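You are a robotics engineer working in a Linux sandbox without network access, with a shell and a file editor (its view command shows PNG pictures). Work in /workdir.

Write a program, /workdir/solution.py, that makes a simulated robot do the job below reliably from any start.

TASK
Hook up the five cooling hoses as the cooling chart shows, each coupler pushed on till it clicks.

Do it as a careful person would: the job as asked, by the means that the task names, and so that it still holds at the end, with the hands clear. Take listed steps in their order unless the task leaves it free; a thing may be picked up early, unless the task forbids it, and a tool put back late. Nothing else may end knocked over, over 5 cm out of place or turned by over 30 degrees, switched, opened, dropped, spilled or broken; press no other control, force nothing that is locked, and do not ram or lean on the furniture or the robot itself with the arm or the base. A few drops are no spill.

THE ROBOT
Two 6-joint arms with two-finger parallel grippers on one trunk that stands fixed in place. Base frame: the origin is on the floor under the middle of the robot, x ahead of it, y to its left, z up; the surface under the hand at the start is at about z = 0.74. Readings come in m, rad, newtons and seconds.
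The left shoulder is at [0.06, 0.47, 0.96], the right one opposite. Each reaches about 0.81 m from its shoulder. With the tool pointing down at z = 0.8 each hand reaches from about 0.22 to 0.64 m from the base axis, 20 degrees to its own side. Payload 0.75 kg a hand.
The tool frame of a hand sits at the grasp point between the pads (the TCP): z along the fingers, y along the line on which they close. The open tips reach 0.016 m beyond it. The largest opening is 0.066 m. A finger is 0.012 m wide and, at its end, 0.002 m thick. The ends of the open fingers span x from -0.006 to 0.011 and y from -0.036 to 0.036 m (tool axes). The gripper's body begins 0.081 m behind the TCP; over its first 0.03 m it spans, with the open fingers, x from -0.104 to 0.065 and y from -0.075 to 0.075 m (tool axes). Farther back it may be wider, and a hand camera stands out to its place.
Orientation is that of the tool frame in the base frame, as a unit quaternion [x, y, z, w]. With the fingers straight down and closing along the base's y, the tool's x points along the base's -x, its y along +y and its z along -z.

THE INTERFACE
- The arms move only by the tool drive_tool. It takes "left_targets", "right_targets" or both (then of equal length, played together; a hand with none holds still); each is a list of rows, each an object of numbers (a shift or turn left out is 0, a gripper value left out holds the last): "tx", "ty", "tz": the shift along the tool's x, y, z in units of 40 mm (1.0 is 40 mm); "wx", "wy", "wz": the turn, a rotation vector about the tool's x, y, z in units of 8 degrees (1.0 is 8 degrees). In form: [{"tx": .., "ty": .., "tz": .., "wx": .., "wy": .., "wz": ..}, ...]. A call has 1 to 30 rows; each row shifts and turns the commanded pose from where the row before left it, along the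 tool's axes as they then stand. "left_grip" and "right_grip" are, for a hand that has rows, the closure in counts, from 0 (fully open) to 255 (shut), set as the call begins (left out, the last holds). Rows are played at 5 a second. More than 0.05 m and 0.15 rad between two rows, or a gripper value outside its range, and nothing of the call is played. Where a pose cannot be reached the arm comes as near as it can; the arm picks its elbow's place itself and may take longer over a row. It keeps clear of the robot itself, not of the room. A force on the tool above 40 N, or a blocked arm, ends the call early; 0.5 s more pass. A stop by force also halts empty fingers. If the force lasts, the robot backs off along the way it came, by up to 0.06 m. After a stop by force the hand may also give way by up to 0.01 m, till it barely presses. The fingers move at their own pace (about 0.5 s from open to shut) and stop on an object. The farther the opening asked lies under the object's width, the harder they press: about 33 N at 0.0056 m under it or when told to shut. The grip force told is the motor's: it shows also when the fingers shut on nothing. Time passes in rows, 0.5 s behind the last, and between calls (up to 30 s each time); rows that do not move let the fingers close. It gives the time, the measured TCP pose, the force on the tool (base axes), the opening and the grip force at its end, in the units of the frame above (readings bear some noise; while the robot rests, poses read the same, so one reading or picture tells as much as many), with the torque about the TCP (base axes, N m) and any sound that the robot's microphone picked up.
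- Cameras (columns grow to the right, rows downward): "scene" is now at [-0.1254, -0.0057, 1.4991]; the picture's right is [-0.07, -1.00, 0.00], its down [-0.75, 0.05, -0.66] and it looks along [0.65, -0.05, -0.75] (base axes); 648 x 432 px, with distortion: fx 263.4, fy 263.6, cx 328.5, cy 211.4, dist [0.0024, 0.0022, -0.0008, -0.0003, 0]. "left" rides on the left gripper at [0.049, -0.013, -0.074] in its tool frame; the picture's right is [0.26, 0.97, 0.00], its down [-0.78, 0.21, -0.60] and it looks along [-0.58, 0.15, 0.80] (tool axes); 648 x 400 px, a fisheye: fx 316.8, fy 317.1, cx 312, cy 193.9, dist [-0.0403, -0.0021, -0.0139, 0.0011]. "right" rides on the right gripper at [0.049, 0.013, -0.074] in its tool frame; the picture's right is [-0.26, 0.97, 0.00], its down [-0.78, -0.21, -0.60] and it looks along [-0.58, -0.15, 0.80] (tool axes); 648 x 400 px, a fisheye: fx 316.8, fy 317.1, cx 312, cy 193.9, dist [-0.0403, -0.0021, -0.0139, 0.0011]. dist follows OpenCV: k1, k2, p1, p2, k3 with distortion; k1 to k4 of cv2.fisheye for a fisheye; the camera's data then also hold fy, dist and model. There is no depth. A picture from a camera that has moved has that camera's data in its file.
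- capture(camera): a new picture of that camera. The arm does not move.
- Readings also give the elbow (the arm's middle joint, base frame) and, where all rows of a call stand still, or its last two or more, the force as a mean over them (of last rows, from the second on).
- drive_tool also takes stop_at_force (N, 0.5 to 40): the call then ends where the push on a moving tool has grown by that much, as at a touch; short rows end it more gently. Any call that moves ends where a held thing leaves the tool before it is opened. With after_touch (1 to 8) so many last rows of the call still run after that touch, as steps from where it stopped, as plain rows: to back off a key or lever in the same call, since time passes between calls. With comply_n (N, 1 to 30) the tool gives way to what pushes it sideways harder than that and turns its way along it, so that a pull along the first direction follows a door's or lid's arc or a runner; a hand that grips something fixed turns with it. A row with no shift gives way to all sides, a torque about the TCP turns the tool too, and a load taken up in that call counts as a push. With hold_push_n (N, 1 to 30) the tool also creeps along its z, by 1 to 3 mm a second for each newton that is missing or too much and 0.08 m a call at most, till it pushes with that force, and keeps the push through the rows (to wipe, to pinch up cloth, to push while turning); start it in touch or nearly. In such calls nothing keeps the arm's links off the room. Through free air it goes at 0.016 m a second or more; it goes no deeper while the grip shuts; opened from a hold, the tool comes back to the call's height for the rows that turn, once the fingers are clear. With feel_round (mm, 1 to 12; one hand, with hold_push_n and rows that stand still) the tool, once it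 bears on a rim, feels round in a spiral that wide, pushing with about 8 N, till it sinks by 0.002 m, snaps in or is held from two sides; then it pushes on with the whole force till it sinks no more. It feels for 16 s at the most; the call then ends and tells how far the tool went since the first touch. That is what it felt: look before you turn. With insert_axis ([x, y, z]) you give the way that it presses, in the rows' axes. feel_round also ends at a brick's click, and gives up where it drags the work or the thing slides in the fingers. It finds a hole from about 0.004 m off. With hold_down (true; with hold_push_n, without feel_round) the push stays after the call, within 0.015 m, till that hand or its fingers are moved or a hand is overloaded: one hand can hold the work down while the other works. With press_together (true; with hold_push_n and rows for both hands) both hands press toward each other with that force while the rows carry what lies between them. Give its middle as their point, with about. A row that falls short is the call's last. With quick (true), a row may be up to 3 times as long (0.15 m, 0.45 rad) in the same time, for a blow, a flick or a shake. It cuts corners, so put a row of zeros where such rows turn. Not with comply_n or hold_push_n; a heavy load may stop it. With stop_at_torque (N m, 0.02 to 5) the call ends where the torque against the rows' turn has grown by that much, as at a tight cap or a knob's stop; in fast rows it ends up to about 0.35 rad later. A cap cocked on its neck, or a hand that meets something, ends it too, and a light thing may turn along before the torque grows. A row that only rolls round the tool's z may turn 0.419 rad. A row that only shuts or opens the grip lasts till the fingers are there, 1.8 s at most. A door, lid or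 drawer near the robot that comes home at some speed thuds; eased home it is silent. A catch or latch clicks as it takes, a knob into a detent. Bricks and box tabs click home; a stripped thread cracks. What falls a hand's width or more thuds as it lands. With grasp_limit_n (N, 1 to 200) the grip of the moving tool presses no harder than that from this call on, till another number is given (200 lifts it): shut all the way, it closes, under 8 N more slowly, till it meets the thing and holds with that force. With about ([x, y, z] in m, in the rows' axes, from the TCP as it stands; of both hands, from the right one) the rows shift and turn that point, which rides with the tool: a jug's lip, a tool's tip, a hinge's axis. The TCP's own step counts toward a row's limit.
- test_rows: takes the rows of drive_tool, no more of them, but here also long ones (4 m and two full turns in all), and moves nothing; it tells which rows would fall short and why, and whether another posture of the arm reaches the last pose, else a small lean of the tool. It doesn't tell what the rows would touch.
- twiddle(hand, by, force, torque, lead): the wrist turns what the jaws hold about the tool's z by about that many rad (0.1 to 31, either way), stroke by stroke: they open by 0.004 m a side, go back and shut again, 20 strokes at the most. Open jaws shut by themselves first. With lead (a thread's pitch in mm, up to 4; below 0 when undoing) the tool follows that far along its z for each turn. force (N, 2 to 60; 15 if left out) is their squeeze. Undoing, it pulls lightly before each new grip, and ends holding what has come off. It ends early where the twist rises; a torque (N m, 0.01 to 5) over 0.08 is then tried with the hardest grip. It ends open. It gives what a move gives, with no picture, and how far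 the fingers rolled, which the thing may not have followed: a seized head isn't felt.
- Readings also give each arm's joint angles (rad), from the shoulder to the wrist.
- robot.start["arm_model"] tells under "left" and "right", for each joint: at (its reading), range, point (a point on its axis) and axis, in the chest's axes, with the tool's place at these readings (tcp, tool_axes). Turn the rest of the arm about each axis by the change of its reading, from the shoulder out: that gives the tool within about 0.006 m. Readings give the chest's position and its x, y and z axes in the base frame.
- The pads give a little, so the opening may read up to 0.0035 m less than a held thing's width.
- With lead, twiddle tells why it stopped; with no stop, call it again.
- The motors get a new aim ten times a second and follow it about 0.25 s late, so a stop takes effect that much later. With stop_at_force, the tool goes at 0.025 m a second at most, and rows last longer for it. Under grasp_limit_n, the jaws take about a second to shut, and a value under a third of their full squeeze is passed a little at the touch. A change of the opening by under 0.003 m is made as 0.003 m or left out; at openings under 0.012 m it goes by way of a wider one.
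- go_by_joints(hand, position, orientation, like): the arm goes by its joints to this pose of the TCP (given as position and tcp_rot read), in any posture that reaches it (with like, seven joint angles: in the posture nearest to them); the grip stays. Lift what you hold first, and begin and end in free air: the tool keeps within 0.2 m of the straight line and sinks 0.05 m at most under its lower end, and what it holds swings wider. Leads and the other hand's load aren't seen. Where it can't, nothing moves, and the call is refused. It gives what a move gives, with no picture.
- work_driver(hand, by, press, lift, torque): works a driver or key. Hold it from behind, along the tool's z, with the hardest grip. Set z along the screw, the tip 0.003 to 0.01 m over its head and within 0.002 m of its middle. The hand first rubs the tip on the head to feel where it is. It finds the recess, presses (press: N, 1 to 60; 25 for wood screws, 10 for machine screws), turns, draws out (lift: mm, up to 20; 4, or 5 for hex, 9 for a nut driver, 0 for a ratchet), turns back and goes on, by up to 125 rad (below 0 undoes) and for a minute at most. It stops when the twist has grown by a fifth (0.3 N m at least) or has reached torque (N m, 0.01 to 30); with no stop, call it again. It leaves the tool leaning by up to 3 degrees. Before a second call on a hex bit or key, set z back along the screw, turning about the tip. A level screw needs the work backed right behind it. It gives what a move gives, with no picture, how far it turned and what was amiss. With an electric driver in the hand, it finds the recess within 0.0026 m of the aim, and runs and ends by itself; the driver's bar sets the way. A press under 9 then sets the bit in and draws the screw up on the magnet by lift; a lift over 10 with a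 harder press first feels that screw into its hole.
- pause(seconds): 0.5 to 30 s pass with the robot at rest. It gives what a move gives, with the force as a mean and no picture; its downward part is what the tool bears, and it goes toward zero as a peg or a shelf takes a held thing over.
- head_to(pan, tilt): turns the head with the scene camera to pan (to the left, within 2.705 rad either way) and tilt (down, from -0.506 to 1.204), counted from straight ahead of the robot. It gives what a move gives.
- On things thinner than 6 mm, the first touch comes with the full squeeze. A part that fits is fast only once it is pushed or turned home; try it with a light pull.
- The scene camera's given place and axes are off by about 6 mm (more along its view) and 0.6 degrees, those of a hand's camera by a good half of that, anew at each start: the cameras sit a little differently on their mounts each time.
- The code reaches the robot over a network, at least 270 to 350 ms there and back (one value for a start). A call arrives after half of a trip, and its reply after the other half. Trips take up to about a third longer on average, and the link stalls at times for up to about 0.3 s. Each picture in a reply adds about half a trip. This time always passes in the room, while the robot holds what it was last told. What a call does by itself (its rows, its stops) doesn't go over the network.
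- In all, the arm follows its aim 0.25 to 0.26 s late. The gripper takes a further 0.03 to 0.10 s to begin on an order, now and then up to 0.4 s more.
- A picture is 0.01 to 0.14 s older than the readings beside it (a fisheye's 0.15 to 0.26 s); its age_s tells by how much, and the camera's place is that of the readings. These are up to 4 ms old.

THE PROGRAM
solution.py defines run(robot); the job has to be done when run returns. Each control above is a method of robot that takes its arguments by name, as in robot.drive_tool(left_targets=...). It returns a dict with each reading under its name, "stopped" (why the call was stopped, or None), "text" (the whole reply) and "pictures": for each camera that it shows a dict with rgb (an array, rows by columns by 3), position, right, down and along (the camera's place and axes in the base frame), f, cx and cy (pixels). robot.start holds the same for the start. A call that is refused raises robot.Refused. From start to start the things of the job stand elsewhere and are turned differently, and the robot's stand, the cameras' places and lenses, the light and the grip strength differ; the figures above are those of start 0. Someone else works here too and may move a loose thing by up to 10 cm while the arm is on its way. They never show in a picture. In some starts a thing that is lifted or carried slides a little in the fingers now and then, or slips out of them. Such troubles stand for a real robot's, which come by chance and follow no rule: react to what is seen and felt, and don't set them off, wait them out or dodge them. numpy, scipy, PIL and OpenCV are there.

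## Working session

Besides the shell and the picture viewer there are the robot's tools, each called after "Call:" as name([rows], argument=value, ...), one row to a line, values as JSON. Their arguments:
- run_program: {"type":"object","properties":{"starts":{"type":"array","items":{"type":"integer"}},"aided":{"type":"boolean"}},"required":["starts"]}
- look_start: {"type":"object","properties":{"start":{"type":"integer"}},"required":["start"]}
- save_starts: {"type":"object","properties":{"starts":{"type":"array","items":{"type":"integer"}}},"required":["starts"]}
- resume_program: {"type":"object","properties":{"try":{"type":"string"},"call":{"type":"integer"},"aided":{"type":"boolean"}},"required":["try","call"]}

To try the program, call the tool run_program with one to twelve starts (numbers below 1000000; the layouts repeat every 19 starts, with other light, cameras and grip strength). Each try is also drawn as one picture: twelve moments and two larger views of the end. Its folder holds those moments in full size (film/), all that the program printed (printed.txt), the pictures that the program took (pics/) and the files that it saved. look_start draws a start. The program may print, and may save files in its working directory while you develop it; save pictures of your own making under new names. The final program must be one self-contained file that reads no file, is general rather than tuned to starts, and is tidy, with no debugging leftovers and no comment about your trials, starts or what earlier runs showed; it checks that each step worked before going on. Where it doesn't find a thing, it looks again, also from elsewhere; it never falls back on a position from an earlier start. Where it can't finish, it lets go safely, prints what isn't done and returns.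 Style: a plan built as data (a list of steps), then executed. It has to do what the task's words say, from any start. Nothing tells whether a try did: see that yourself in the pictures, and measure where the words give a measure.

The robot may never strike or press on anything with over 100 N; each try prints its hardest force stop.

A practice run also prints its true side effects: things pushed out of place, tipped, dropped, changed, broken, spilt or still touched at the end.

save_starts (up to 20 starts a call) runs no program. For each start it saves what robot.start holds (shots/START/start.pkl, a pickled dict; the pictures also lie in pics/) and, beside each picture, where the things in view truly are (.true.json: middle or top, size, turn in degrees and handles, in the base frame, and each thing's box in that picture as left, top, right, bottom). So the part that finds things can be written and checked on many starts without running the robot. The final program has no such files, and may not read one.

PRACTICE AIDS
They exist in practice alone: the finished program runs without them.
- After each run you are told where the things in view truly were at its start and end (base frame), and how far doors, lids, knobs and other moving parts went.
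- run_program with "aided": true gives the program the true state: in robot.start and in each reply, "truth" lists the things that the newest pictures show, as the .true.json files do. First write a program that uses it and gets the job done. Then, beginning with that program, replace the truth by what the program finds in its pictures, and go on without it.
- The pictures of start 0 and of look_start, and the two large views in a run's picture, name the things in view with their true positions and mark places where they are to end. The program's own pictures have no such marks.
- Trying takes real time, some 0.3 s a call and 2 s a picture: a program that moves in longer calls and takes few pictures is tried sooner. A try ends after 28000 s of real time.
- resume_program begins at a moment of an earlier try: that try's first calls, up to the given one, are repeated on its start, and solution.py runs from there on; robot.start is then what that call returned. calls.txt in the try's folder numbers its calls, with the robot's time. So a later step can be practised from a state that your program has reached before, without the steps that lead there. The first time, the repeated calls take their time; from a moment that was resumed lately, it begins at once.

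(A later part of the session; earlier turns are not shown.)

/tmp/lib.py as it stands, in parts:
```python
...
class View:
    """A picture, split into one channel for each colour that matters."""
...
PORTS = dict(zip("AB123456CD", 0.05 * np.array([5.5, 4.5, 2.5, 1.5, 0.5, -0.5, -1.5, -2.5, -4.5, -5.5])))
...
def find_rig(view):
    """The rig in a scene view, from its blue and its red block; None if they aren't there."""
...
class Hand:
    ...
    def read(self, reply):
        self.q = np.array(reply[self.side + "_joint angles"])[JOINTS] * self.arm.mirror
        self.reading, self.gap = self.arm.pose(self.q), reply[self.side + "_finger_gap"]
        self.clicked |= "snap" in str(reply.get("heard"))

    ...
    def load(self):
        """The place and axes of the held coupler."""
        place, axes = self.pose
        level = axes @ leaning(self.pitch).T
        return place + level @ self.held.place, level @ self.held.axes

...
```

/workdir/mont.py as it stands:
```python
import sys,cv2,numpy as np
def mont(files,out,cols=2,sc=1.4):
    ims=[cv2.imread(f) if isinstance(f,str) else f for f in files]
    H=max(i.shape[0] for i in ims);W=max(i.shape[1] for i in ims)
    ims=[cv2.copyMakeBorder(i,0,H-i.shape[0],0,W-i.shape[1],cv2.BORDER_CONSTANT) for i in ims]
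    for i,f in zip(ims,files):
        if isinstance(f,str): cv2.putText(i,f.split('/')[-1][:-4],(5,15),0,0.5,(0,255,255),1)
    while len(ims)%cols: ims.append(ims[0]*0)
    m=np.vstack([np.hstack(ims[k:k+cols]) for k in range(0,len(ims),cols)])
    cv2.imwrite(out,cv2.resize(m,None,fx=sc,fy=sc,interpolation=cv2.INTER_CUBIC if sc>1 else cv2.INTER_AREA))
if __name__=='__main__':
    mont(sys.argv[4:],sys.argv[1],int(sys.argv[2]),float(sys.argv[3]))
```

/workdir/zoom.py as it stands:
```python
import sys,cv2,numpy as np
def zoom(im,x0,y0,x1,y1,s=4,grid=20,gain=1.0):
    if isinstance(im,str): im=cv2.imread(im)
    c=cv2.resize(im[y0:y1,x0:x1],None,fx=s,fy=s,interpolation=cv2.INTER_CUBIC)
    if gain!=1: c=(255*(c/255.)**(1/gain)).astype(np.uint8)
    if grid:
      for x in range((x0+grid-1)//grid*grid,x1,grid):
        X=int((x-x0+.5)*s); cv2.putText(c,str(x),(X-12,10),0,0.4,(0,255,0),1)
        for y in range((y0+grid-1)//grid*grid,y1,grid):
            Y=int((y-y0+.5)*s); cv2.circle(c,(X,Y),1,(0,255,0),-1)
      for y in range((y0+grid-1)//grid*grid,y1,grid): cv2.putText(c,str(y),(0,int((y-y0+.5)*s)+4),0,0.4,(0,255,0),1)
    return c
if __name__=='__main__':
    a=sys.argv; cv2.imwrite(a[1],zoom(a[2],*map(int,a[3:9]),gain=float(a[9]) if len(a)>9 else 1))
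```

Call:
run_program(starts=[5], aided=true)

```text
start 5: the program ran to its end; ended at 52 s after 27 calls; force stops 1, the hardest at 44 N; side effects: none; picture: runs/019_start5/film.png
truly, at the start (base frame, m): blue hose middle [0.411, 0.326, 0.746]; blue hose coupler middle [0.537, 0.307, 0.75], turned -124.0 degrees; blue hose coupler middle [0.477, 0.217, 0.75], turned -124.0 degrees; blue hose middle [0.37, -0.109, 0.746]; blue hose coupler middle [0.497, -0.093, 0.75], turned -109.0 degrees; blue hose coupler middle [0.461, -0.195, 0.75], turned -107.0 degrees; black hose middle [0.283, -0.32, 0.746]; black hose coupler middle [0.408, -0.303, 0.75], turned -107.0 degrees; black hose coupler middle [0.376, -0.406, 0.75], turned -107.0 degrees; red hose middle [0.313, 0.094, 0.746]; red hose coupler middle [0.423, 0.157, 0.75], turned -86.0 degrees; red hose coupler middle [0.431, 0.049, 0.75], turned -86.0 degrees; red hose middle [0.322, -0.174, 0.749]; red hose coupler middle [0.445, -0.143, 0.75], turned -101.0 degrees; red hose coupler middle [0.423, -0.249, 0.75], turned -102.0 degrees
truly, at the end (base frame, m): blue hose middle [0.411, 0.326, 0.746]; blue hose coupler middle [0.537, 0.307, 0.75], turned -124.0 degrees; blue hose coupler middle [0.477, 0.217, 0.75], turned -124.0 degrees; blue hose middle [0.37, -0.109, 0.746]; blue hose coupler middle [0.497, -0.093, 0.75], turned -109.0 degrees; blue hose coupler middle [0.461, -0.195, 0.75], turned -107.0 degrees; black hose middle [0.283, -0.32, 0.746]; black hose coupler middle [0.408, -0.303, 0.75], turned -107.0 degrees; black hose coupler middle [0.376, -0.406, 0.75], turned -107.0 degrees; red hose middle [0.313, 0.094, 0.746]; red hose coupler middle [0.423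, 0.157, 0.75], turned -86.0 degrees; red hose coupler middle [0.431, 0.049, 0.75], turned -86.0 degrees; red hose middle [0.322, -0.174, 0.749]; red hose coupler middle [0.445, -0.143, 0.75], turned -101.0 degrees; red hose coupler middle [0.423, -0.249, 0.75], turned -102.0 degrees; cooling chart middle [0.832, -0.038, 0.873], turned -84.0 degrees
y 0.0 stretch 0.911 [ 0.771  0.998  1.04  -0.363  0.665  1.042]
2 [-13.5, 5.8, 26.7] 24 2.3 [-21. -27.   3. -18.  -7.  12.] 0.911 9 
6 [-13.4, 6.1, 26.5] 38 3.2 [-45. -29.  -7. -13.  -5.   0.] 0.912 7 
10 [-13.1, 6.4, 26.7] 52 4.4 [-66. -31. -12. -21.  -6.   3.] 0.913 10 
14 [-13.6, 7.1, 26.9] 68 5.6 [-89. -33. -18. -26.  -9.  -1.] 0.915 16 
16 [-13.6, 7.4, 26.2] 75 6.1 [-99. -37. -16. -33. -12.   1.] 0.915 18 
18 [-13.7, 7.4, 26.4] 83 6.8 [-109.  -39.  -17.  -40.  -16.    3.] 0.915 26 
20 [-13.3, 7.6, 26.5] 90 7.3 [-120.  -40.  -20.  -41.  -14.    1.] 0.915 16 
22 [-13.7, 6.0, 26.2] 0 0.0 [ 0. -0.  0. -0.  0.  0.] 0.91 7 stopped in row 3 (right hand): the arm was blocked (hand on something 
Traceback (most recent call last):
  File "solution.py", line 1298, in run
    try: _run(_Robot(robot))
         ~~~~^^^^^^^^^^^^^^^
  File "solution.py", line 1208, in run
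    h.move((P(-.06)[0]+.03*Z,P(0)[1]),P(-.03),step=.02);h.move(P(-.004),step=.004)
                                                        ~~~~~~^^^^^^^^^^^^^^^^^^^^
  File "solution.py", line 1243, in g
    try: r = f(*a, **k)
             ~^^^^^^^^^
  File "solution.py", line 848, in move
    raise Trouble(f"the {self.side} hand was held up")
<run_path>.Trouble: the right hand was held up
```

```bash
cd /workdir && cat runs/019_start5/dbg.txt; cat runs/019_start5/calls.txt | cut -c1-250 | tail -14
```

```text
[4 6s p1] rig [ 0.5552 -0.0471  0.74  ] -0.9 [(1, 'A', '3'), (1, 'B', '1'), (3, '2', '5'), (2, '4', 'D'), (2, '6', 'C')]
[6 11s p1]     grip 120 0.035
[7 11s p2] mount [1.0, -1.9, -2.0] 0.82
[8 13s p2]     grip 60 0.0499
[9 16s p2]     move [0.4, 0.5, 0.6] [-0.1, -0.1, 0.2] 0.0499
[10 16s p3]   rig [-8.8, 13.6, 3.3] [2.0, -0.8, -1.0] 0.78
[13 23s p3]     grip 255 0.0
[15 31s p3]     move [-0.9, 0.2, -0.8] [0.2, -0.0, 0.3] 0.0
[16 34s p3]     move [-9.9, 5.8, -3.1] [0.2, 0.8, 0.8] 0.0
[17 35s p3]     press 2 [-13.5, 5.8, 26.7] [0.1, 0.3, 0.6] [3.7, 8.4, 1.3] 0.0
[18 37s p3]     press 6 [-13.4, 6.1, 26.5] [0.0, -0.1, 0.7] [-4.1, 5.4, -0.5] 0.0
[19 38s p3]     press 10 [-13.1, 6.4, 26.7] [-0.0, -0.2, 0.9] [-9.5, 3.5, -0.5] 0.0
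[20 40s p3]     press 14 [-13.6, 7.1, 26.9] [-0.1, -0.4, 1.0] [-16.0, 0.1, -1.7] 0.0
[21 41s p3]     press 16 [-13.6, 7.4, 26.2] [-0.0, -0.3, 0.9] [-17.7, 0.6, -1.4] 0.0
[22 42s p3]     press 18 [-13.7, 7.4, 26.4] [-0.0, -0.2, 0.9] [-25.7, -5.2, -1.9] 0.0
[23 44s p3]     press 20 [-13.3, 7.6, 26.5] [-0.0, -0.4, 1.0] [-9.9, 12.3, -2.3] 0.0
[24 46s p3] STOPPED stopped in row 3 (right hand): the arm was blocked (hand on something outside); the commanded pose is now the measured one
[24 46s p3]     press 22 [-13.7, 6.0, 26.2] [-0.4, -0.5, 1.1] [-4.1, -5.3, 0.8] 0.0
[25 47s p3]     move [5.8, 3.8, 18.4] [1.6, -1.6, 0.3] 0.0
[26 49s p3]     move [6.1, 5.4, 18.2] [1.6, -1.0, -0.4] 0.0
[27 52s p3] STOPPED stopped in row 7 (right hand): the force on the tool passed its limit at 44 N (the readings are from after the stop); the commanded pose is now the measured one
[27 52s p3] TROUBLE in move the right hand was held up
[27 52s p3] Traceback (most recent call last):
  File "solution.py", line 1298, in run
    try: _run(_Robot(robot))
         ~~~~^^^^^^^^^^^^^^^
  File "solution.py", line 1208, in run
    h.move((P(-.06)[0]+.03*Z,P(0)[1]),P(-.03),step=.02);h.move(P(-.004),step=.004)
                                                        ~~~~~~^^^^^^^^^^^^^^^^^^^^
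  File "solution.py", line 1243, in g
    try: r = f(*a, **k)
             ~^^^^^^^^^
  File "solution.py", line 848, in move
    raise Trouble(f"the {self.side} hand was held up")
<run_path>.Trouble: the right hand was held up

[27 52s p3] end, cpu 2
14 30.0 s drive_tool
15 31.1 s drive_tool
16 33.6 s drive_tool
17 35.1 s drive_tool
18 36.6 s drive_tool
19 38.0 s drive_tool
20 39.5 s drive_tool
21 41.0 s drive_tool
22 42.5 s drive_tool
23 43.9 s drive_tool
24 45.8 s drive_tool
25 47.3 s drive_tool
26 49.4 s drive_tool
27 51.5 s drive_tool
```

View /workdir/runs/019_start5/film.png

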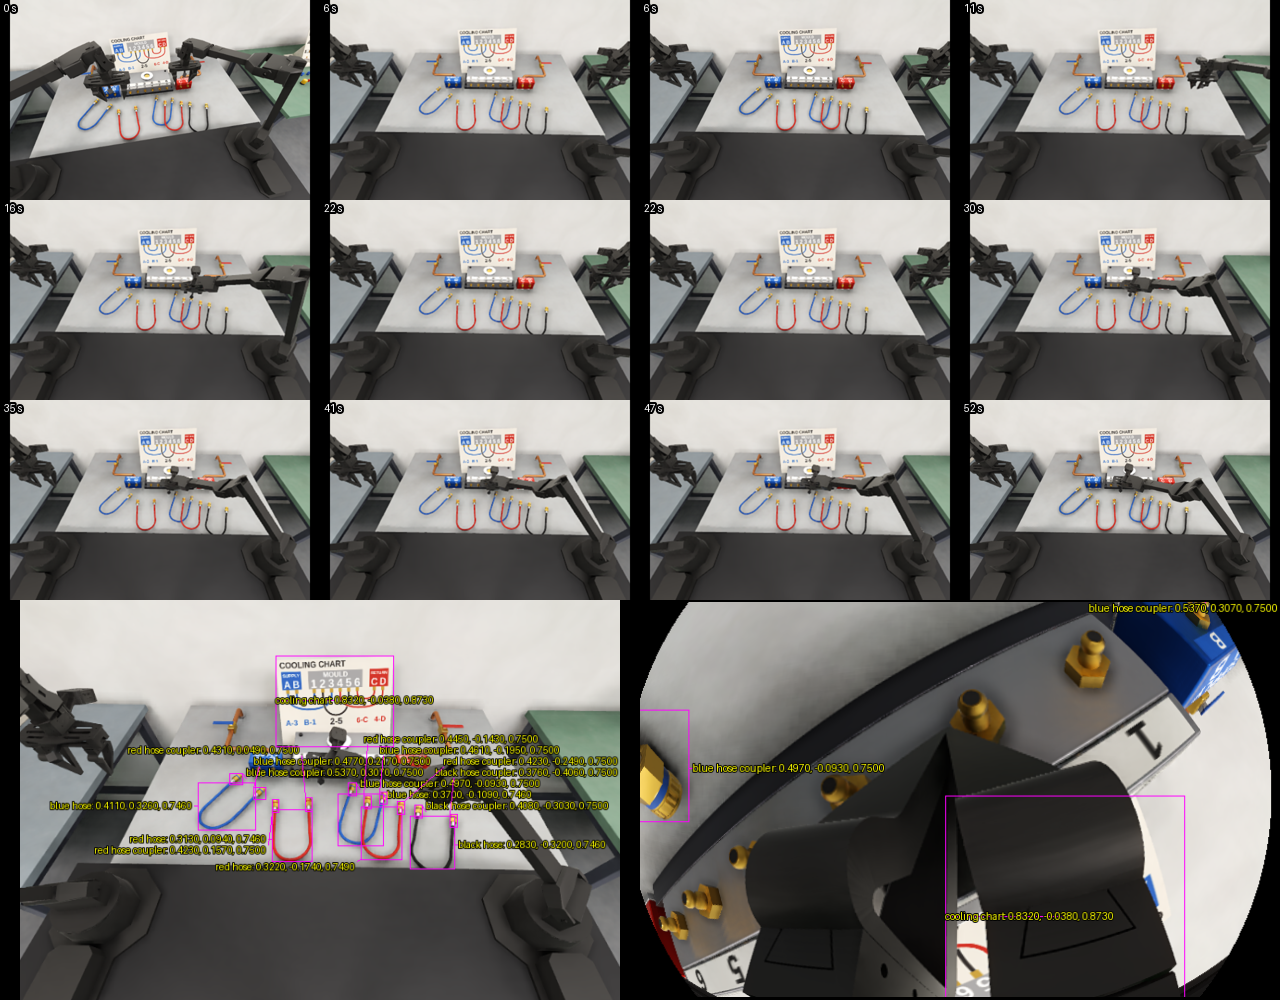

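```bash
cd /workdir && ls shots shots/0 shots/0/* | head -50; cat data.py; python3 - <<'E'
import json
t=json.load(open('shots/0/pics/000_scene.true.json')) if __import__('os').path.exists('shots/0/pics/000_scene.true.json') else None
print(str(t)[:1500])
E
```

```text
shots/0/start.pkl

shots:
0
1
10
11
12
13
14
15
16
17
18
2
3
4
5
6
7
8
9

shots/0:
pics
start.pkl

shots/0/pics:
000_left.json
000_left.png
000_left.true.json
000_right.json
000_right.png
000_right.true.json
000_scene.json
000_scene.png
000_scene.true.json
import os
def mounts(D):
    out={}
    for side in SIDES:
        L=[l for l in D['log'] if l['tag']=='fingers' and l['side']==side][:3]
        c=Camera(L[0]['reply']['pictures'][side]);p,R=L[0]['pose'];c=c.at(np.array([.0486,-.0133*SIDES[side],-.0739]),R.T@c.axes)
        out[side]=mount_of(View(L[1]['reply']['pictures'][side]),c,L[1]['gap'])[0]
    return out
def hview(l,M):
    v=View(l['reply']['pictures'][l['side']]);m=M[l['side']];v.hide(m,finger_parts(l['gap'])+palm_parts(l['gap']))
    p,R=l['pose'];v.camera=m.at(p+R@m.place,R@m.axes);v.camera.picture=l['reply']['pictures'][l['side']];return v
{'time_s': 0.0, 'things': [{'name': 'blue hose', 'centre': [0.302, 0.373, 0.746], 'corners': [[0.23, 0.384, 0.744], [0.256, 0.318, 0.744], [0.41, 0.357, 0.75], [0.371, 0.458, 0.75]], 'top_z': 0.75, 'box': [179, 243, 222, 297]}, {'name': 'blue hose coupler', 'centre': [0.389, 0.465, 0.75], 'size': [0.022, 0.019, 0.044], 'yaw': -69.0, 'tilt': 90, 'foot_top_z': [0.74, 0.759], 'box': [176, 243, 183, 256]}, {'name': 'blue hose coupler', 'centre': [0.428, 0.364, 0.75], 'size': [0.022, 0.019, 0.044], 'yaw': -69.0, 'tilt': 90, 'foot_top_z': [0.74, 0.759], 'box': [209, 233, 216, 245]}, {'name': 'blue hose', 'centre': [0.334, 0.041, 0.746], 'corners': [[0.263, 0.047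, 0.744], [0.302, -0.021, 0.744], [0.452, 0.035, 0.75], [0.378, 0.142, 0.75]], 'top_z': 0.75, 'box': [275, 228, 327, 279]}, {'name': 'blue hose coupler', 'centre': [0.395, 0.153, 0.75], 'size': [0.022, 0.019, 0.044], 'yaw': -58.0, 'tilt': 90, 'foot_top_z': [0.74, 0.759], 'box': [268, 237, 278, 249]}, {'name': 'blue hose coupler', 'centre': [0.47, 0.043, 0.75], 'size': [0.022, 0.019, 0.044], 'yaw': -66.0, 'tilt': 90, 'foot_top_z': [0.74, 0.759], 'box': [300, 219, 309, 229]}, {'name': 'black hose', 'centre': [0.383, -0.28, 0.746], 'corners': [[0.315, -0.273, 0.744], [0.347, -0.343, 0.744], [0.492, -0.278, 0.75], [0.436, -0.185, 0.75]], 'top_z': 0.75, 'box': [368, 215, 420, 259]}, {'name': 'black hose coupler', 'centre': [0.453, -0.175, 0.75], 'size': [0.022, 0.019, 0.044], 'yaw': -59.0, 'tilt': 90, 'foot_top_z': [0.74, 0.759],
```

```bash
cd /workdir && cat > lay19.py <<'E'
exec(open('dev.py').read())
import json,pickle
ims=[];L={}
for s in range(19):
    T=json.load(open(f'shots/{s}/pics/000_scene.true.json'))['things']
    S=pickle.load(open(f'shots/{s}/start.pkl','rb'))
    v=View(S['pictures']['scene']);rig=find_rig(v)
    ch=[t for t in T if 'chart' in t['name']]
    print(s,None if rig is None else (rig.place[:2].round(3),round(np.degrees(rig.yaw),1)),ch and ch[0]['centre'],len(T))
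    L[s]=(T,None if rig is None else rig.place)
pickle.dump(L,open('lay19.pkl','wb'))
E
python3 lay19.py
```

```text
0 (array([0.559, 0.096]), np.float64(-0.2)) [] 15
1 (array([ 0.497, -0.009]), np.float64(0.3)) [] 15
2 (array([ 0.568, -0.039]), np.float64(-0.9)) [] 15
3 (array([ 0.514, -0.005]), np.float64(0.3)) [] 15
4 (array([0.514, 0.008]), np.float64(0.5)) [] 15
5 (array([ 0.557, -0.047]), np.float64(-1.0)) [] 15
6 (array([ 0.564, -0.047]), np.float64(0.3)) [] 15
7 (array([ 0.548, -0.104]), np.float64(-0.0)) [] 15
8 (array([0.562, 0.061]), np.float64(-0.1)) [] 15
9 (array([ 0.512, -0.057]), np.float64(-0.6)) [] 15
10 (array([0.562, 0.059]), np.float64(-0.3)) [] 15
11 (array([0.563, 0.048]), np.float64(0.3)) [] 15
12 (array([ 0.542, -0.058]), np.float64(-0.3)) [] 15
13 (array([0.559, 0.096]), np.float64(-0.1)) [] 15
14 (array([0.556, 0.046]), np.float64(-0.1)) [] 15
15 (array([ 0.554, -0.107]), np.float64(-0.0)) [] 15
16 (array([0.554, 0.091]), np.float64(-0.1)) [] 15
17 (array([ 0.543, -0.1  ]), np.float64(0.2)) [] 15
18 (array([ 0.504, -0.002]), np.float64(-0.2)) [] 15
```

```bash
cd /workdir && cat > lay19b.py <<'E'
exec(open('dev.py').read())
import json,pickle
L=pickle.load(open('lay19.pkl','rb'));ims=[]
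col={'blue':(255,80,0),'red':(0,0,230),'black':(30,30,30)}
for s,(T,P) in L.items():
    sc=420;im=np.full((200,470,3),235,np.uint8)
    f=lambda p:(int(235-(p[1]-P[1])*sc),int(25-(p[0]-P[0])*sc))
    for y0,y1,c in((-.155,.155,(150,150,150)),(.195,.305,col['blue']),(-.305,-.195,col['red'])):
        cv2.rectangle(im,f((P[0]+.05,P[1]+y0)),f((P[0],P[1]+y1)),c,-1)
    for k,y in PORTS.items(): cv2.line(im,f((P[0],P[1]+y)),f((P[0]-.022,P[1]+y)),(0,160,200),3)
    cv2.line(im,f((.21,-1)),f((.21,1)),(0,150,0),1);cv2.line(im,f((.21,0)),f((.24,0)),(0,150,0),2)
    for i,t in enumerate(T):
        if t['name'].endswith('hose'):
            c=col[t['name'].split()[0]];a,b=T[i+1],T[i+2]
            E=[]
            for e in(a,b):
                y=np.radians(e['yaw']+90);d=np.array([np.cos(y),np.sin(y)]);p=np.array(e['centre'][:2]);E.append((p-.022*d,d))
                cv2.line(im,f(p-.02*d),f(p+.02*d),(0,160,200) if e['centre'][2]<.7515 else (0,255,0),7)
            u=np.linspace(0,1,30)[:,None]
            for k in np.arange(.1,.4,.002):
                B=(1-u)**3*E[0][0]+3*u*(1-u)**2*(E[0][0]-k*E[0][1])+3*u*u*(1-u)*(E[1][0]-k*E[1][1])+u**3*E[1][0]
                if np.linalg.norm(np.diff(B,axis=0),axis=1).sum()>.39:break
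            cv2.polylines(im,[np.array([f(p) for p in B])],False,c,3 if t['top_z']<.752 else 5)
            cv2.putText(im,'%d'%round((t['top_z']-.74)*1000),f(B[15]),0,.4,(0,120,0),1)
    cv2.putText(im,f'{s} {P[0]:.2f} {P[1]:.2f}',(3,195),0,.5,(0,0,0),1);cv2.rectangle(im,(0,0),(469,199),(0,0,0),1);ims.append(im)
mont(ims,'v/a.png',4,1)
E
python3 lay19b.py
```

```text
(no output)
```

View /workdir/v/a.png

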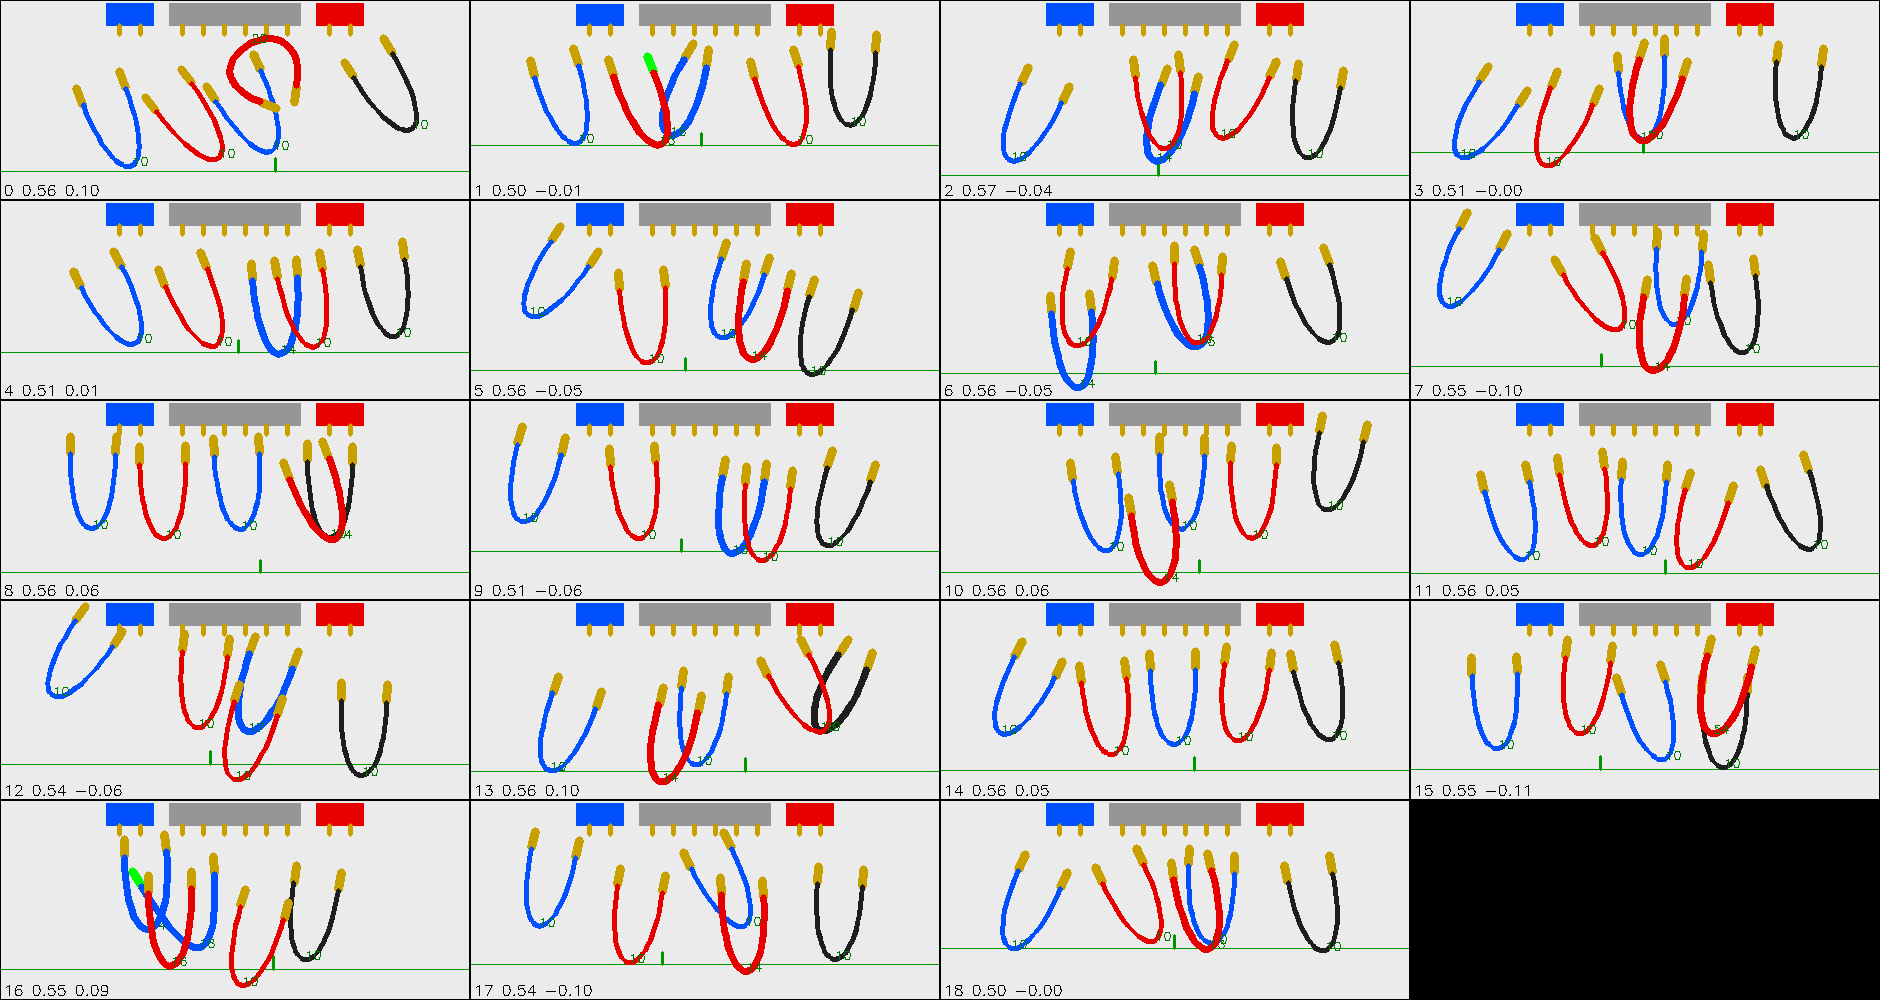

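```bash
cd /workdir && for s in 1 4 5; do grep -A4 STOPPED runs/015_start$s/dbg.txt | cut -c1-150 | head -40; done
```

```text
[30 50s p8] STOPPED stopped in row 1 (right hand): the force on the tool passed its limit at 40 N (the readings are from after the stop); the commande
[30 50s p8]     grip 255 0.024
[30 50s p8] TROUBLE in pick the fingers didn't close on the coupler
[31 52s p8]     grip 148 0.0274
[32 54s p8]     move [4.3, 3.1, 11.5] [0.7, -1.1, -0.1] 0.0271
--
[46 75s p11] STOPPED stopped in row 1 (right hand): the force on the tool passed its limit at 40 N (the readings are from after the stop); the command
[46 75s p11]     grip 255 0.0204
[47 77s p11]     move [0.9, 0.8, 7.4] [0.4, -0.9, -0.1] 0.0216
[47 77s p11] picked gap 0.0216
[47 77s p11] PLUG D [0. 0.]
--
[66 103s p13] STOPPED stopped in row 3 (right hand): the held thing left the tool; the commanded pose is now the measured one
[66 103s p13]     press 9 [-15.7, -4.6, 7.5] [0.4, -2.2, -0.2] [2.2, 0.6, 0.6] 0.0206
[67 105s p13]     press 0 [-12.1, 0.2, 0.4] [0.1, -0.6, 0.2] [-7.6, -3.7, 3.2] 0.0206
[68 106s p13]     press 0 [-8.5, 1.6, 0.8] [0.2, -0.7, 0.1] [-9.5, -3.6, 3.2] 0.0206
[69 109s p13]     move [6.0, 0.9, 3.1] [0.1, -0.6, 0.3] 0.0206
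--
[431 660s p67] STOPPED stopped in row 3 (right hand): the arm was blocked; the commanded pose is now the measured one
[431 660s p67]     press 18 [-34.2, -2.1, 6.3] [-0.4, -0.5, -0.0] [-3.7, -4.7, 2.1] 0.0204
[432 662s p67]     press 0 [-34.5, -1.6, 6.3] [0.4, 0.2, -0.9] [-2.7, 1.4, -7.3] 0.0204
[433 663s p67]     press 0 [-34.5, -1.6, 6.3] [0.4, 0.1, -1.0] [-2.0, -1.3, -6.3] 0.0204
[434 665s p67]     move [3.5, 6.1, 18.5] [1.4, -0.8, 0.1] 0.0204
[31 53s p8] STOPPED stopped in row 1 (right hand): the force on the tool passed its limit at 40 N (the readings are from after the stop); the commande
[31 53s p8]     grip 255 0.0278
[31 53s p8] TROUBLE in pick the fingers didn't close on the coupler
[32 54s p8]     grip 148 0.0276
[33 56s p8]     move [4.9, 3.0, 9.4] [0.5, -1.0, -0.3] 0.0276
--
[528 820s p63] STOPPED stopped in row 7 (right hand): the force on the tool passed its limit at 40 N (the readings are from after the stop); the comma
[528 820s p63] TROUBLE in move the right hand was held up
[528 820s p63] TROUBLE in pick the right hand was held up
[528 820s p63] LAY b[444.9, -84.4, 749.5] yaw0.0 rise0.0 roll0.0 s1.00
[529 822s p63] STOPPED stopped in row 4 (right hand): the force on the tool passed its limit at 40 N (the readings are from after the stop); the comma
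[529 822s p63] TROUBLE in move the right hand was held up
[529 822s p63] TROUBLE in lay the right hand was held up
[530 824s p63] STOPPED stopped in row 5 (right hand): the force on the tool passed its limit at 40 N (the readings are from after the stop); the comma
[531 825s p63] STOPPED stopped (right hand): the force on the tool passed its limit at 48 N (the readings are from after the stop); the commanded pose
[532 825s p64] survey [('b', ['1', 'B'], 0.75), ('b', [(464, -194, -22), None], 0.0), ('b', [(448, 66, -157), None], 0.75), ('r', ['D', '4'], 0.0), ('
[532 825s p64] PICK left r[438.0, 52.0, 749.5] yaw0.0 rise0.0 roll0.0 s0.85 pitch 30.0
[533 832s p64] HEARD pop
[533 832s p64]     move [-1.5, 2.2, 0.1] [0.2, -0.1, 0.2] 0.0345
```

View /workdir/runs/004_start0/pics/001_scene.png

```text
The path /workdir/runs/004_start0/pics/001_scene.png does not exist. Please provide a valid path.
```

```bash
cd /workdir && grep -E "PLUG|press (0|6|12|16|18|20|22)|pushed|HEARD" runs/015_start4/dbg.txt | sed 's/^\[[^]]*\] *//' | cut -c1-110 | head -90
```

```text
PLUG D [0. 0.]
press 0 [-39.8, 0.5, -1.1] [-0.1, -0.1, 0.0] [-8.0, -3.5, 1.6] 0.0216
press 0 [-38.7, 0.6, -2.1] [-0.4, -0.0, 0.2] [-10.6, -3.7, 2.1] 0.0216
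press 6 [-29.4, 0.1, 1.2] [-0.0, -0.7, 0.3] [-10.1, -1.8, 2.2] 0.0216
press 0 [-12.1, 0.2, 0.4] [0.1, -0.6, 0.2] [-7.6, -3.7, 3.2] 0.0206
press 0 [-8.5, 1.6, 0.8] [0.2, -0.7, 0.1] [-9.5, -3.6, 3.2] 0.0206
pushed False
PLUG C [0. 0.]
press 0 [-44.0, -1.4, -1.4] [-0.3, 0.1, -0.0] [-6.1, -3.8, 2.1] 0.0204
press 0 [-43.1, -1.3, -2.8] [-0.3, 0.1, -0.0] [-7.3, -3.9, 1.7] 0.0204
press 6 [-36.1, 0.3, -1.4] [-0.4, -0.2, 0.3] [-13.8, -4.9, 3.7] 0.0204
press 12 [-32.9, 0.5, -1.5] [-0.3, -0.3, 0.7] [-24.6, -6.7, 3.6] 0.0204
press 16 [-31.8, 0.7, -1.6] [-0.5, -0.0, 0.5] [-31.1, -7.0, 3.9] 0.0204
HEARD snap
press 18 [-27.9, 0.5, -1.8] [-0.6, -0.5, 0.9] [-28.3, -5.4, -0.5] 0.0204
press 0 [-28.1, 0.3, -1.7] [-0.2, -0.0, 0.2] [-5.0, -1.8, 3.7] 0.0204
pushed True
PLUG 6 [0. 0.]
press 0 [-40.8, 2.1, 2.3] [0.4, -0.6, 0.4] [-6.1, -5.0, 2.6] 0.0204
press 0 [-40.8, 2.0, 0.8] [0.3, -0.3, 0.3] [-9.1, -6.9, 3.8] 0.0204
press 6 [-40.8, 2.2, 0.5] [0.2, 0.0, 0.6] [-14.7, -5.8, 1.5] 0.0204
press 12 [-40.4, 2.8, 0.3] [-0.1, -0.1, 0.8] [-23.2, -8.4, 2.0] 0.0204
press 16 [-39.6, 3.1, 1.0] [-0.3, -0.2, 1.1] [-29.3, -10.1, 2.3] 0.0204
press 18 [-38.8, 3.5, 1.4] [-0.2, -0.4, 0.8] [-26.0, -4.9, 4.3] 0.0206
press 20 [-25.6, 0.2, 7.4] [0.5, -1.5, 0.7] [-18.6, -2.4, 0.1] 0.0182
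press 22 [-21.7, 0.4, 7.6] [-0.2, -1.9, 1.1] [-27.7, -8.2, 1.7] 0.0175
press 0 [-20.9, 0.2, 7.0] [-0.4, -0.7, 0.3] [-13.5, -9.6, 13.2] 0.0175
pushed False
PLUG 6 [0. 0.]
press 0 [-41.5, 0.5, -0.4] [0.1, -0.0, 0.1] [-7.3, -6.6, 1.3] 0.0204
press 0 [-39.9, 0.1, -0.8] [-0.0, 0.1, 0.0] [-7.3, -7.6, 1.5] 0.0204
press 6 [-36.2, 0.2, -1.0] [-0.1, -0.0, 0.5] [-7.2, -1.8, -1.2] 0.0204
press 12 [-33.6, 0.3, -1.4] [-0.4, -0.0, 0.6] [-23.7, -9.8, 1.5] 0.0204
press 16 [-32.5, 0.1, -1.2] [-0.6, -0.2, 0.8] [-26.8, -9.0, 2.4] 0.0204
HEARD snap
press 18 [-28.8, 0.0, -1.1] [-0.5, -0.3, 1.2] [-25.5, -5.6, -0.6] 0.0204
press 0 [-29.0, -0.3, -0.9] [-0.1, -0.0, 0.4] [-6.5, -4.5, 4.1] 0.0204
pushed True
PLUG 1 [ 0. -0.]
press 0 [-44.2, 0.1, -1.0] [0.4, -0.1, -0.2] [-6.4, 6.2, 2.1] 0.0204
press 0 [-44.0, 0.0, -1.1] [0.5, -0.1, -0.2] [-6.4, 6.0, 2.9] 0.0204
press 6 [-37.8, 0.5, 0.2] [0.9, -0.3, -0.6] [-12.8, 6.6, 4.7] 0.0204
press 12 [-34.6, 1.0, -0.0] [0.9, -0.2, -0.8] [-20.7, 9.5, 2.3] 0.0204
press 16 [-33.5, 0.8, -0.2] [0.9, -0.3, -0.4] [-26.9, 9.9, 5.3] 0.0204
press 18 [-33.1, 1.1, -0.3] [1.3, -0.2, -1.0] [-29.2, 9.9, 3.6] 0.0204
HEARD snap
press 20 [-28.8, 1.1, 0.7] [0.7, -0.6, -0.7] [-26.6, 6.1, 0.9] 0.0204
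press 0 [-28.6, -0.0, 0.6] [0.6, -0.6, -0.4] [-1.7, 1.6, 4.1] 0.0204
pushed True
PLUG B [ 0. -0.]
press 0 [-41.0, -0.4, 0.2] [-0.0, 0.2, -0.3] [-9.2, 4.8, 1.1] 0.0204
press 0 [-40.4, 0.2, -0.8] [-0.0, 0.3, -0.3] [-7.7, 4.6, 1.4] 0.0204
press 6 [-37.4, 0.5, -0.8] [0.2, 0.2, -0.3] [-16.4, 6.4, 0.4] 0.0204
press 12 [-33.6, 1.2, -0.6] [0.3, -0.1, -0.2] [-23.2, 6.1, 1.8] 0.0204
press 16 [-32.7, 1.2, -0.7] [0.7, 0.2, -0.5] [-26.9, 7.0, 1.8] 0.0204
HEARD snap
press 18 [-28.3, 1.2, 0.5] [0.2, -0.4, -0.6] [-21.4, 3.6, -1.3] 0.0204
press 0 [-27.9, 0.2, 0.4] [0.1, 0.2, -0.1] [-9.6, 5.2, 2.5] 0.0204
pushed True
PLUG D [0.12 0.  ]
press 0 [-42.4, 1.4, 0.6] [0.2, -0.2, 0.3] [-7.4, -2.8, 1.5] 0.0204
press 0 [-41.0, 0.8, 0.8] [0.1, -0.2, 0.1] [-5.7, -2.6, 3.6] 0.0204
press 6 [-35.9, -1.0, -0.9] [-0.1, 0.1, 0.6] [-11.5, -3.0, 2.9] 0.0204
press 12 [-32.6, -0.9, -1.2] [-0.2, 0.1, 0.3] [-21.2, -4.8, 2.6] 0.0204
press 16 [-31.1, -0.8, -1.3] [-0.3, 0.2, 0.4] [-24.6, -3.6, 1.6] 0.0204
press 18 [-29.9, -0.8, -1.4] [-0.2, -0.1, 0.5] [-21.2, -1.8, 0.2] 0.0204
press 20 [-29.2, -0.8, -1.1] [-0.1, 0.0, 0.6] [-23.7, -3.5, -3.5] 0.0204
HEARD snap
press 22 [-28.2, -0.7, -0.9] [-0.3, -0.2, 0.7] [-22.5, -1.5, -1.5] 0.0204
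press 0 [-28.2, -1.1, -1.1] [-0.0, 0.0, 0.1] [-6.8, -2.3, 2.2] 0.0204
pushed True
PLUG 4 [0.11 0.17]
press 0 [-39.6, 0.1, -0.3] [-0.1, 0.0, -0.4] [-8.8, -10.6, 1.6] 0.018
press 0 [-38.9, 0.5, -1.3] [-0.2, 0.1, -0.4] [-9.6, -11.6, 3.7] 0.018
press 6 [-36.5, 0.4, -1.3] [-0.4, 0.2, 0.0] [-10.1, -4.3, 1.1] 0.018
press 12 [-33.3, 0.7, -1.5] [-0.7, 0.1, 0.5] [-23.1, -12.3, 1.6] 0.018
press 16 [-32.4, 0.9, -1.7] [-0.7, -0.1, 0.6] [-25.1, -9.5, 1.0] 0.018
press 18 [-32.1, 1.1, -1.8] [-0.7, -0.1, 0.6] [-26.3, -8.0, 2.5] 0.018
press 20 [-30.7, 1.0, -1.7] [-0.9, -0.3, 0.8] [-26.3, -5.7, 0.2] 0.018
HEARD snap
press 22 [-26.7, 0.8, -1.2] [-0.4, -0.8, 1.0] [-26.5, -7.0, -3.3] 0.018
press 0 [-26.9, 0.4, -1.1] [-0.4, -0.0, 0.2] [-5.6, -7.6, 1.5] 0.018
pushed True
PLUG 2 [1.05 0.35]
press 0 [-41.1, 0.0, 1.0] [0.3, -0.1, 0.1] [-3.7, -3.8, -5.0] 0.0204
press 0 [-41.2, 0.3, 1.3] [0.4, 0.1, -0.1] [-3.8, -2.9, -5.6] 0.0204
press 6 [-40.3, 0.5, 3.1] [-0.1, 0.1, 0.1] [-10.0, -2.9, -2.9] 0.0204
press 12 [-35.5, -1.1, 5.1] [-0.0, -0.1, -0.0] [-21.4, -13.4, 1.0] 0.0204
press 16 [-33.9, -1.3, 6.0] [-0.1, -0.3, -0.1] [-20.8, -3.0, 0.3] 0.0204
press 18 [-34.2, -2.1, 6.3] [-0.4, -0.5, -0.0] [-3.7, -4.7, 2.1] 0.0204
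```

```bash
cd /workdir && ls runs/015_start4/*.jpg | head -20; python3 mont.py v/a.png 2 0.7 runs/015_start4/d007_c.jpg runs/015_start4/d008_c.jpg runs/015_start4/d009_c.jpg runs/015_start4/d010_c.jpg
```

```text
runs/015_start4/d003_r.jpg
runs/015_start4/d005_r.jpg
runs/015_start4/d006_plan.jpg
runs/015_start4/d007_c.jpg
runs/015_start4/d008_c.jpg
runs/015_start4/d009_plan.jpg
runs/015_start4/d010_c.jpg
runs/015_start4/d011_c.jpg
runs/015_start4/d012_c.jpg
runs/015_start4/d012_r.jpg
runs/015_start4/d013_c.jpg
runs/015_start4/d013_r.jpg
runs/015_start4/d014_c.jpg
runs/015_start4/d015_c.jpg
runs/015_start4/d016_c.jpg
runs/015_start4/d017_c.jpg
runs/015_start4/d018_c.jpg
runs/015_start4/d019_plan.jpg
runs/015_start4/d020_c.jpg
runs/015_start4/d021_c.jpg[ WARN:0@0.015] global loadsave.cpp:275 findDecoder imread_('runs/015_start4/d009_c.jpg'): can't open/read file: check file path/integrity
Traceback (most recent call last):
  File "/workdir/mont.py", line 12, in <module>
    mont(sys.argv[4:],sys.argv[1],int(sys.argv[2]),float(sys.argv[3]))
    ~~~~^^^^^^^^^^^^^^^^^^^^^^^^^^^^^^^^^^^^^^^^^^^^^^^^^^^^^^^^^^^^^^
  File "/workdir/mont.py", line 4, in mont
    H=max(i.shape[0] for i in ims);W=max(i.shape[1] for i in ims)
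  File "/workdir/mont.py", line 4, in <genexpr>
    H=max(i.shape[0] for i in ims);W=max(i.shape[1] for i in ims)
          ^^^^^^^
AttributeError: 'NoneType' object has no attribute 'shape'
```

View /workdir/v/a.png

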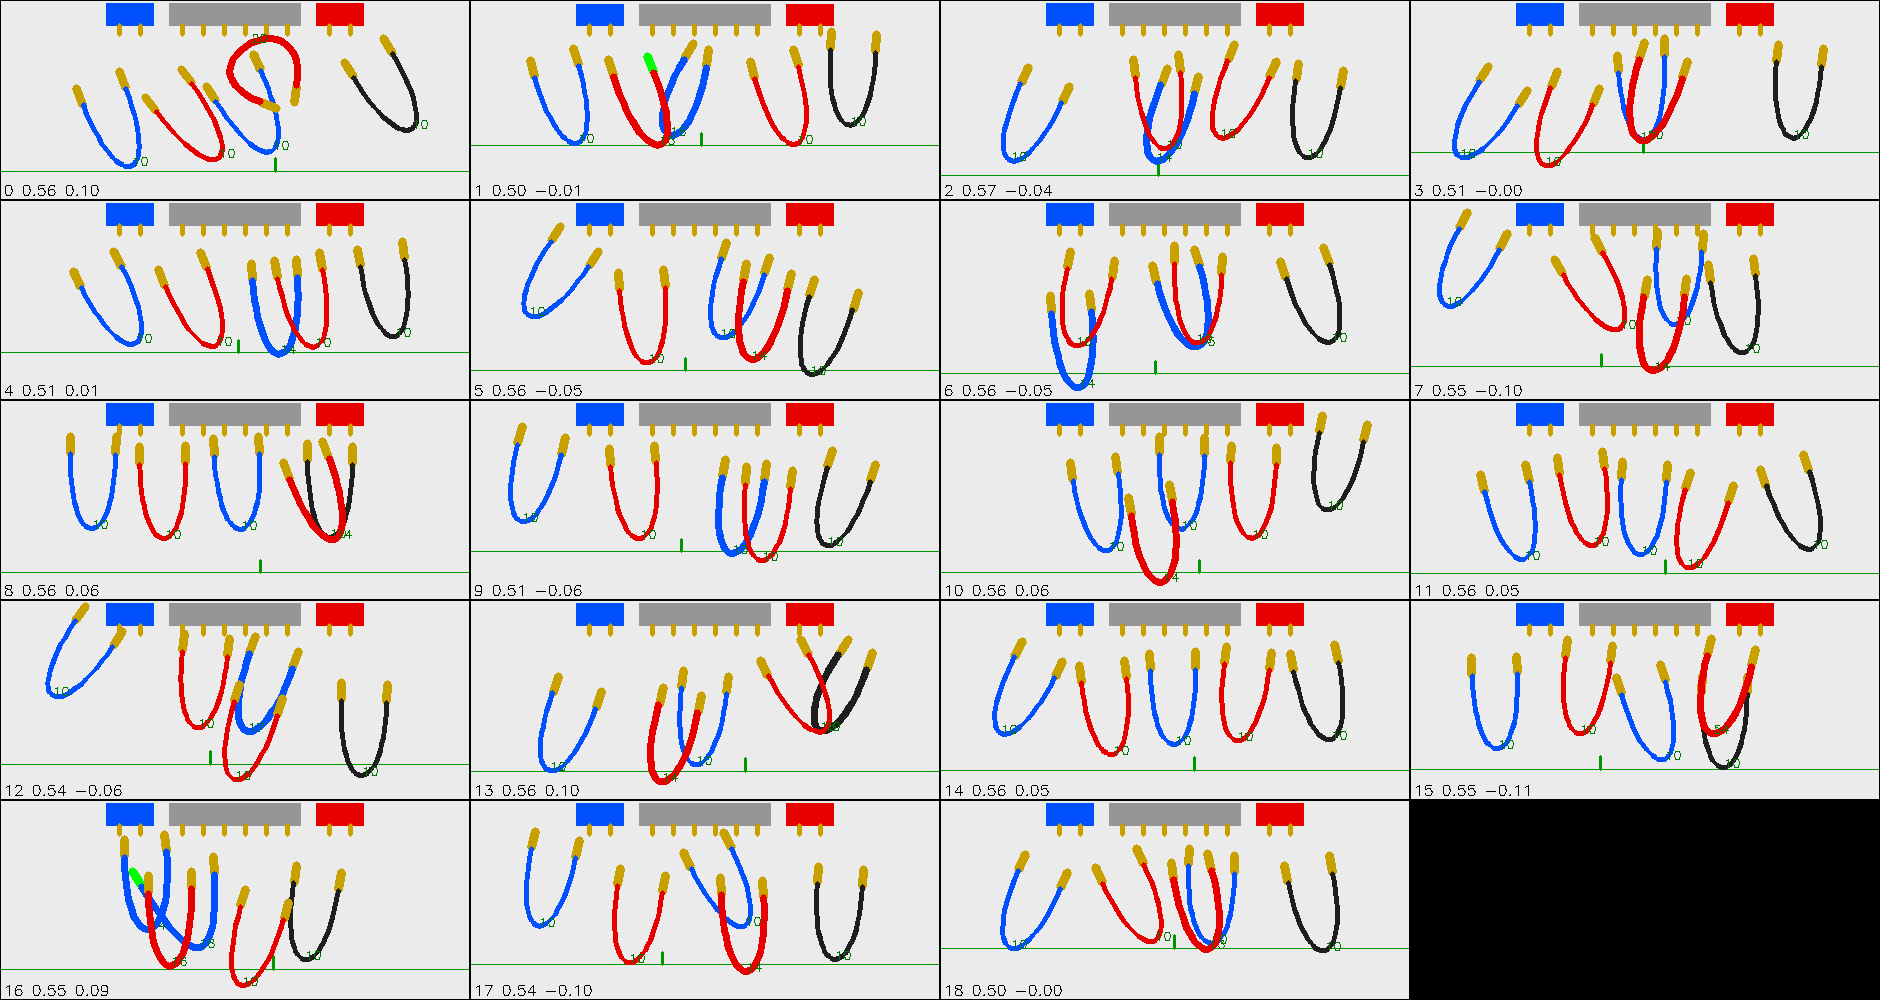

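```bash
cd /workdir && python3 mont.py v/a.png 2 0.6 runs/015_start4/d014_c.jpg runs/015_start4/d015_c.jpg runs/015_start4/d012_r.jpg runs/015_start4/d013_c.jpg
```

```text
(no output)
```

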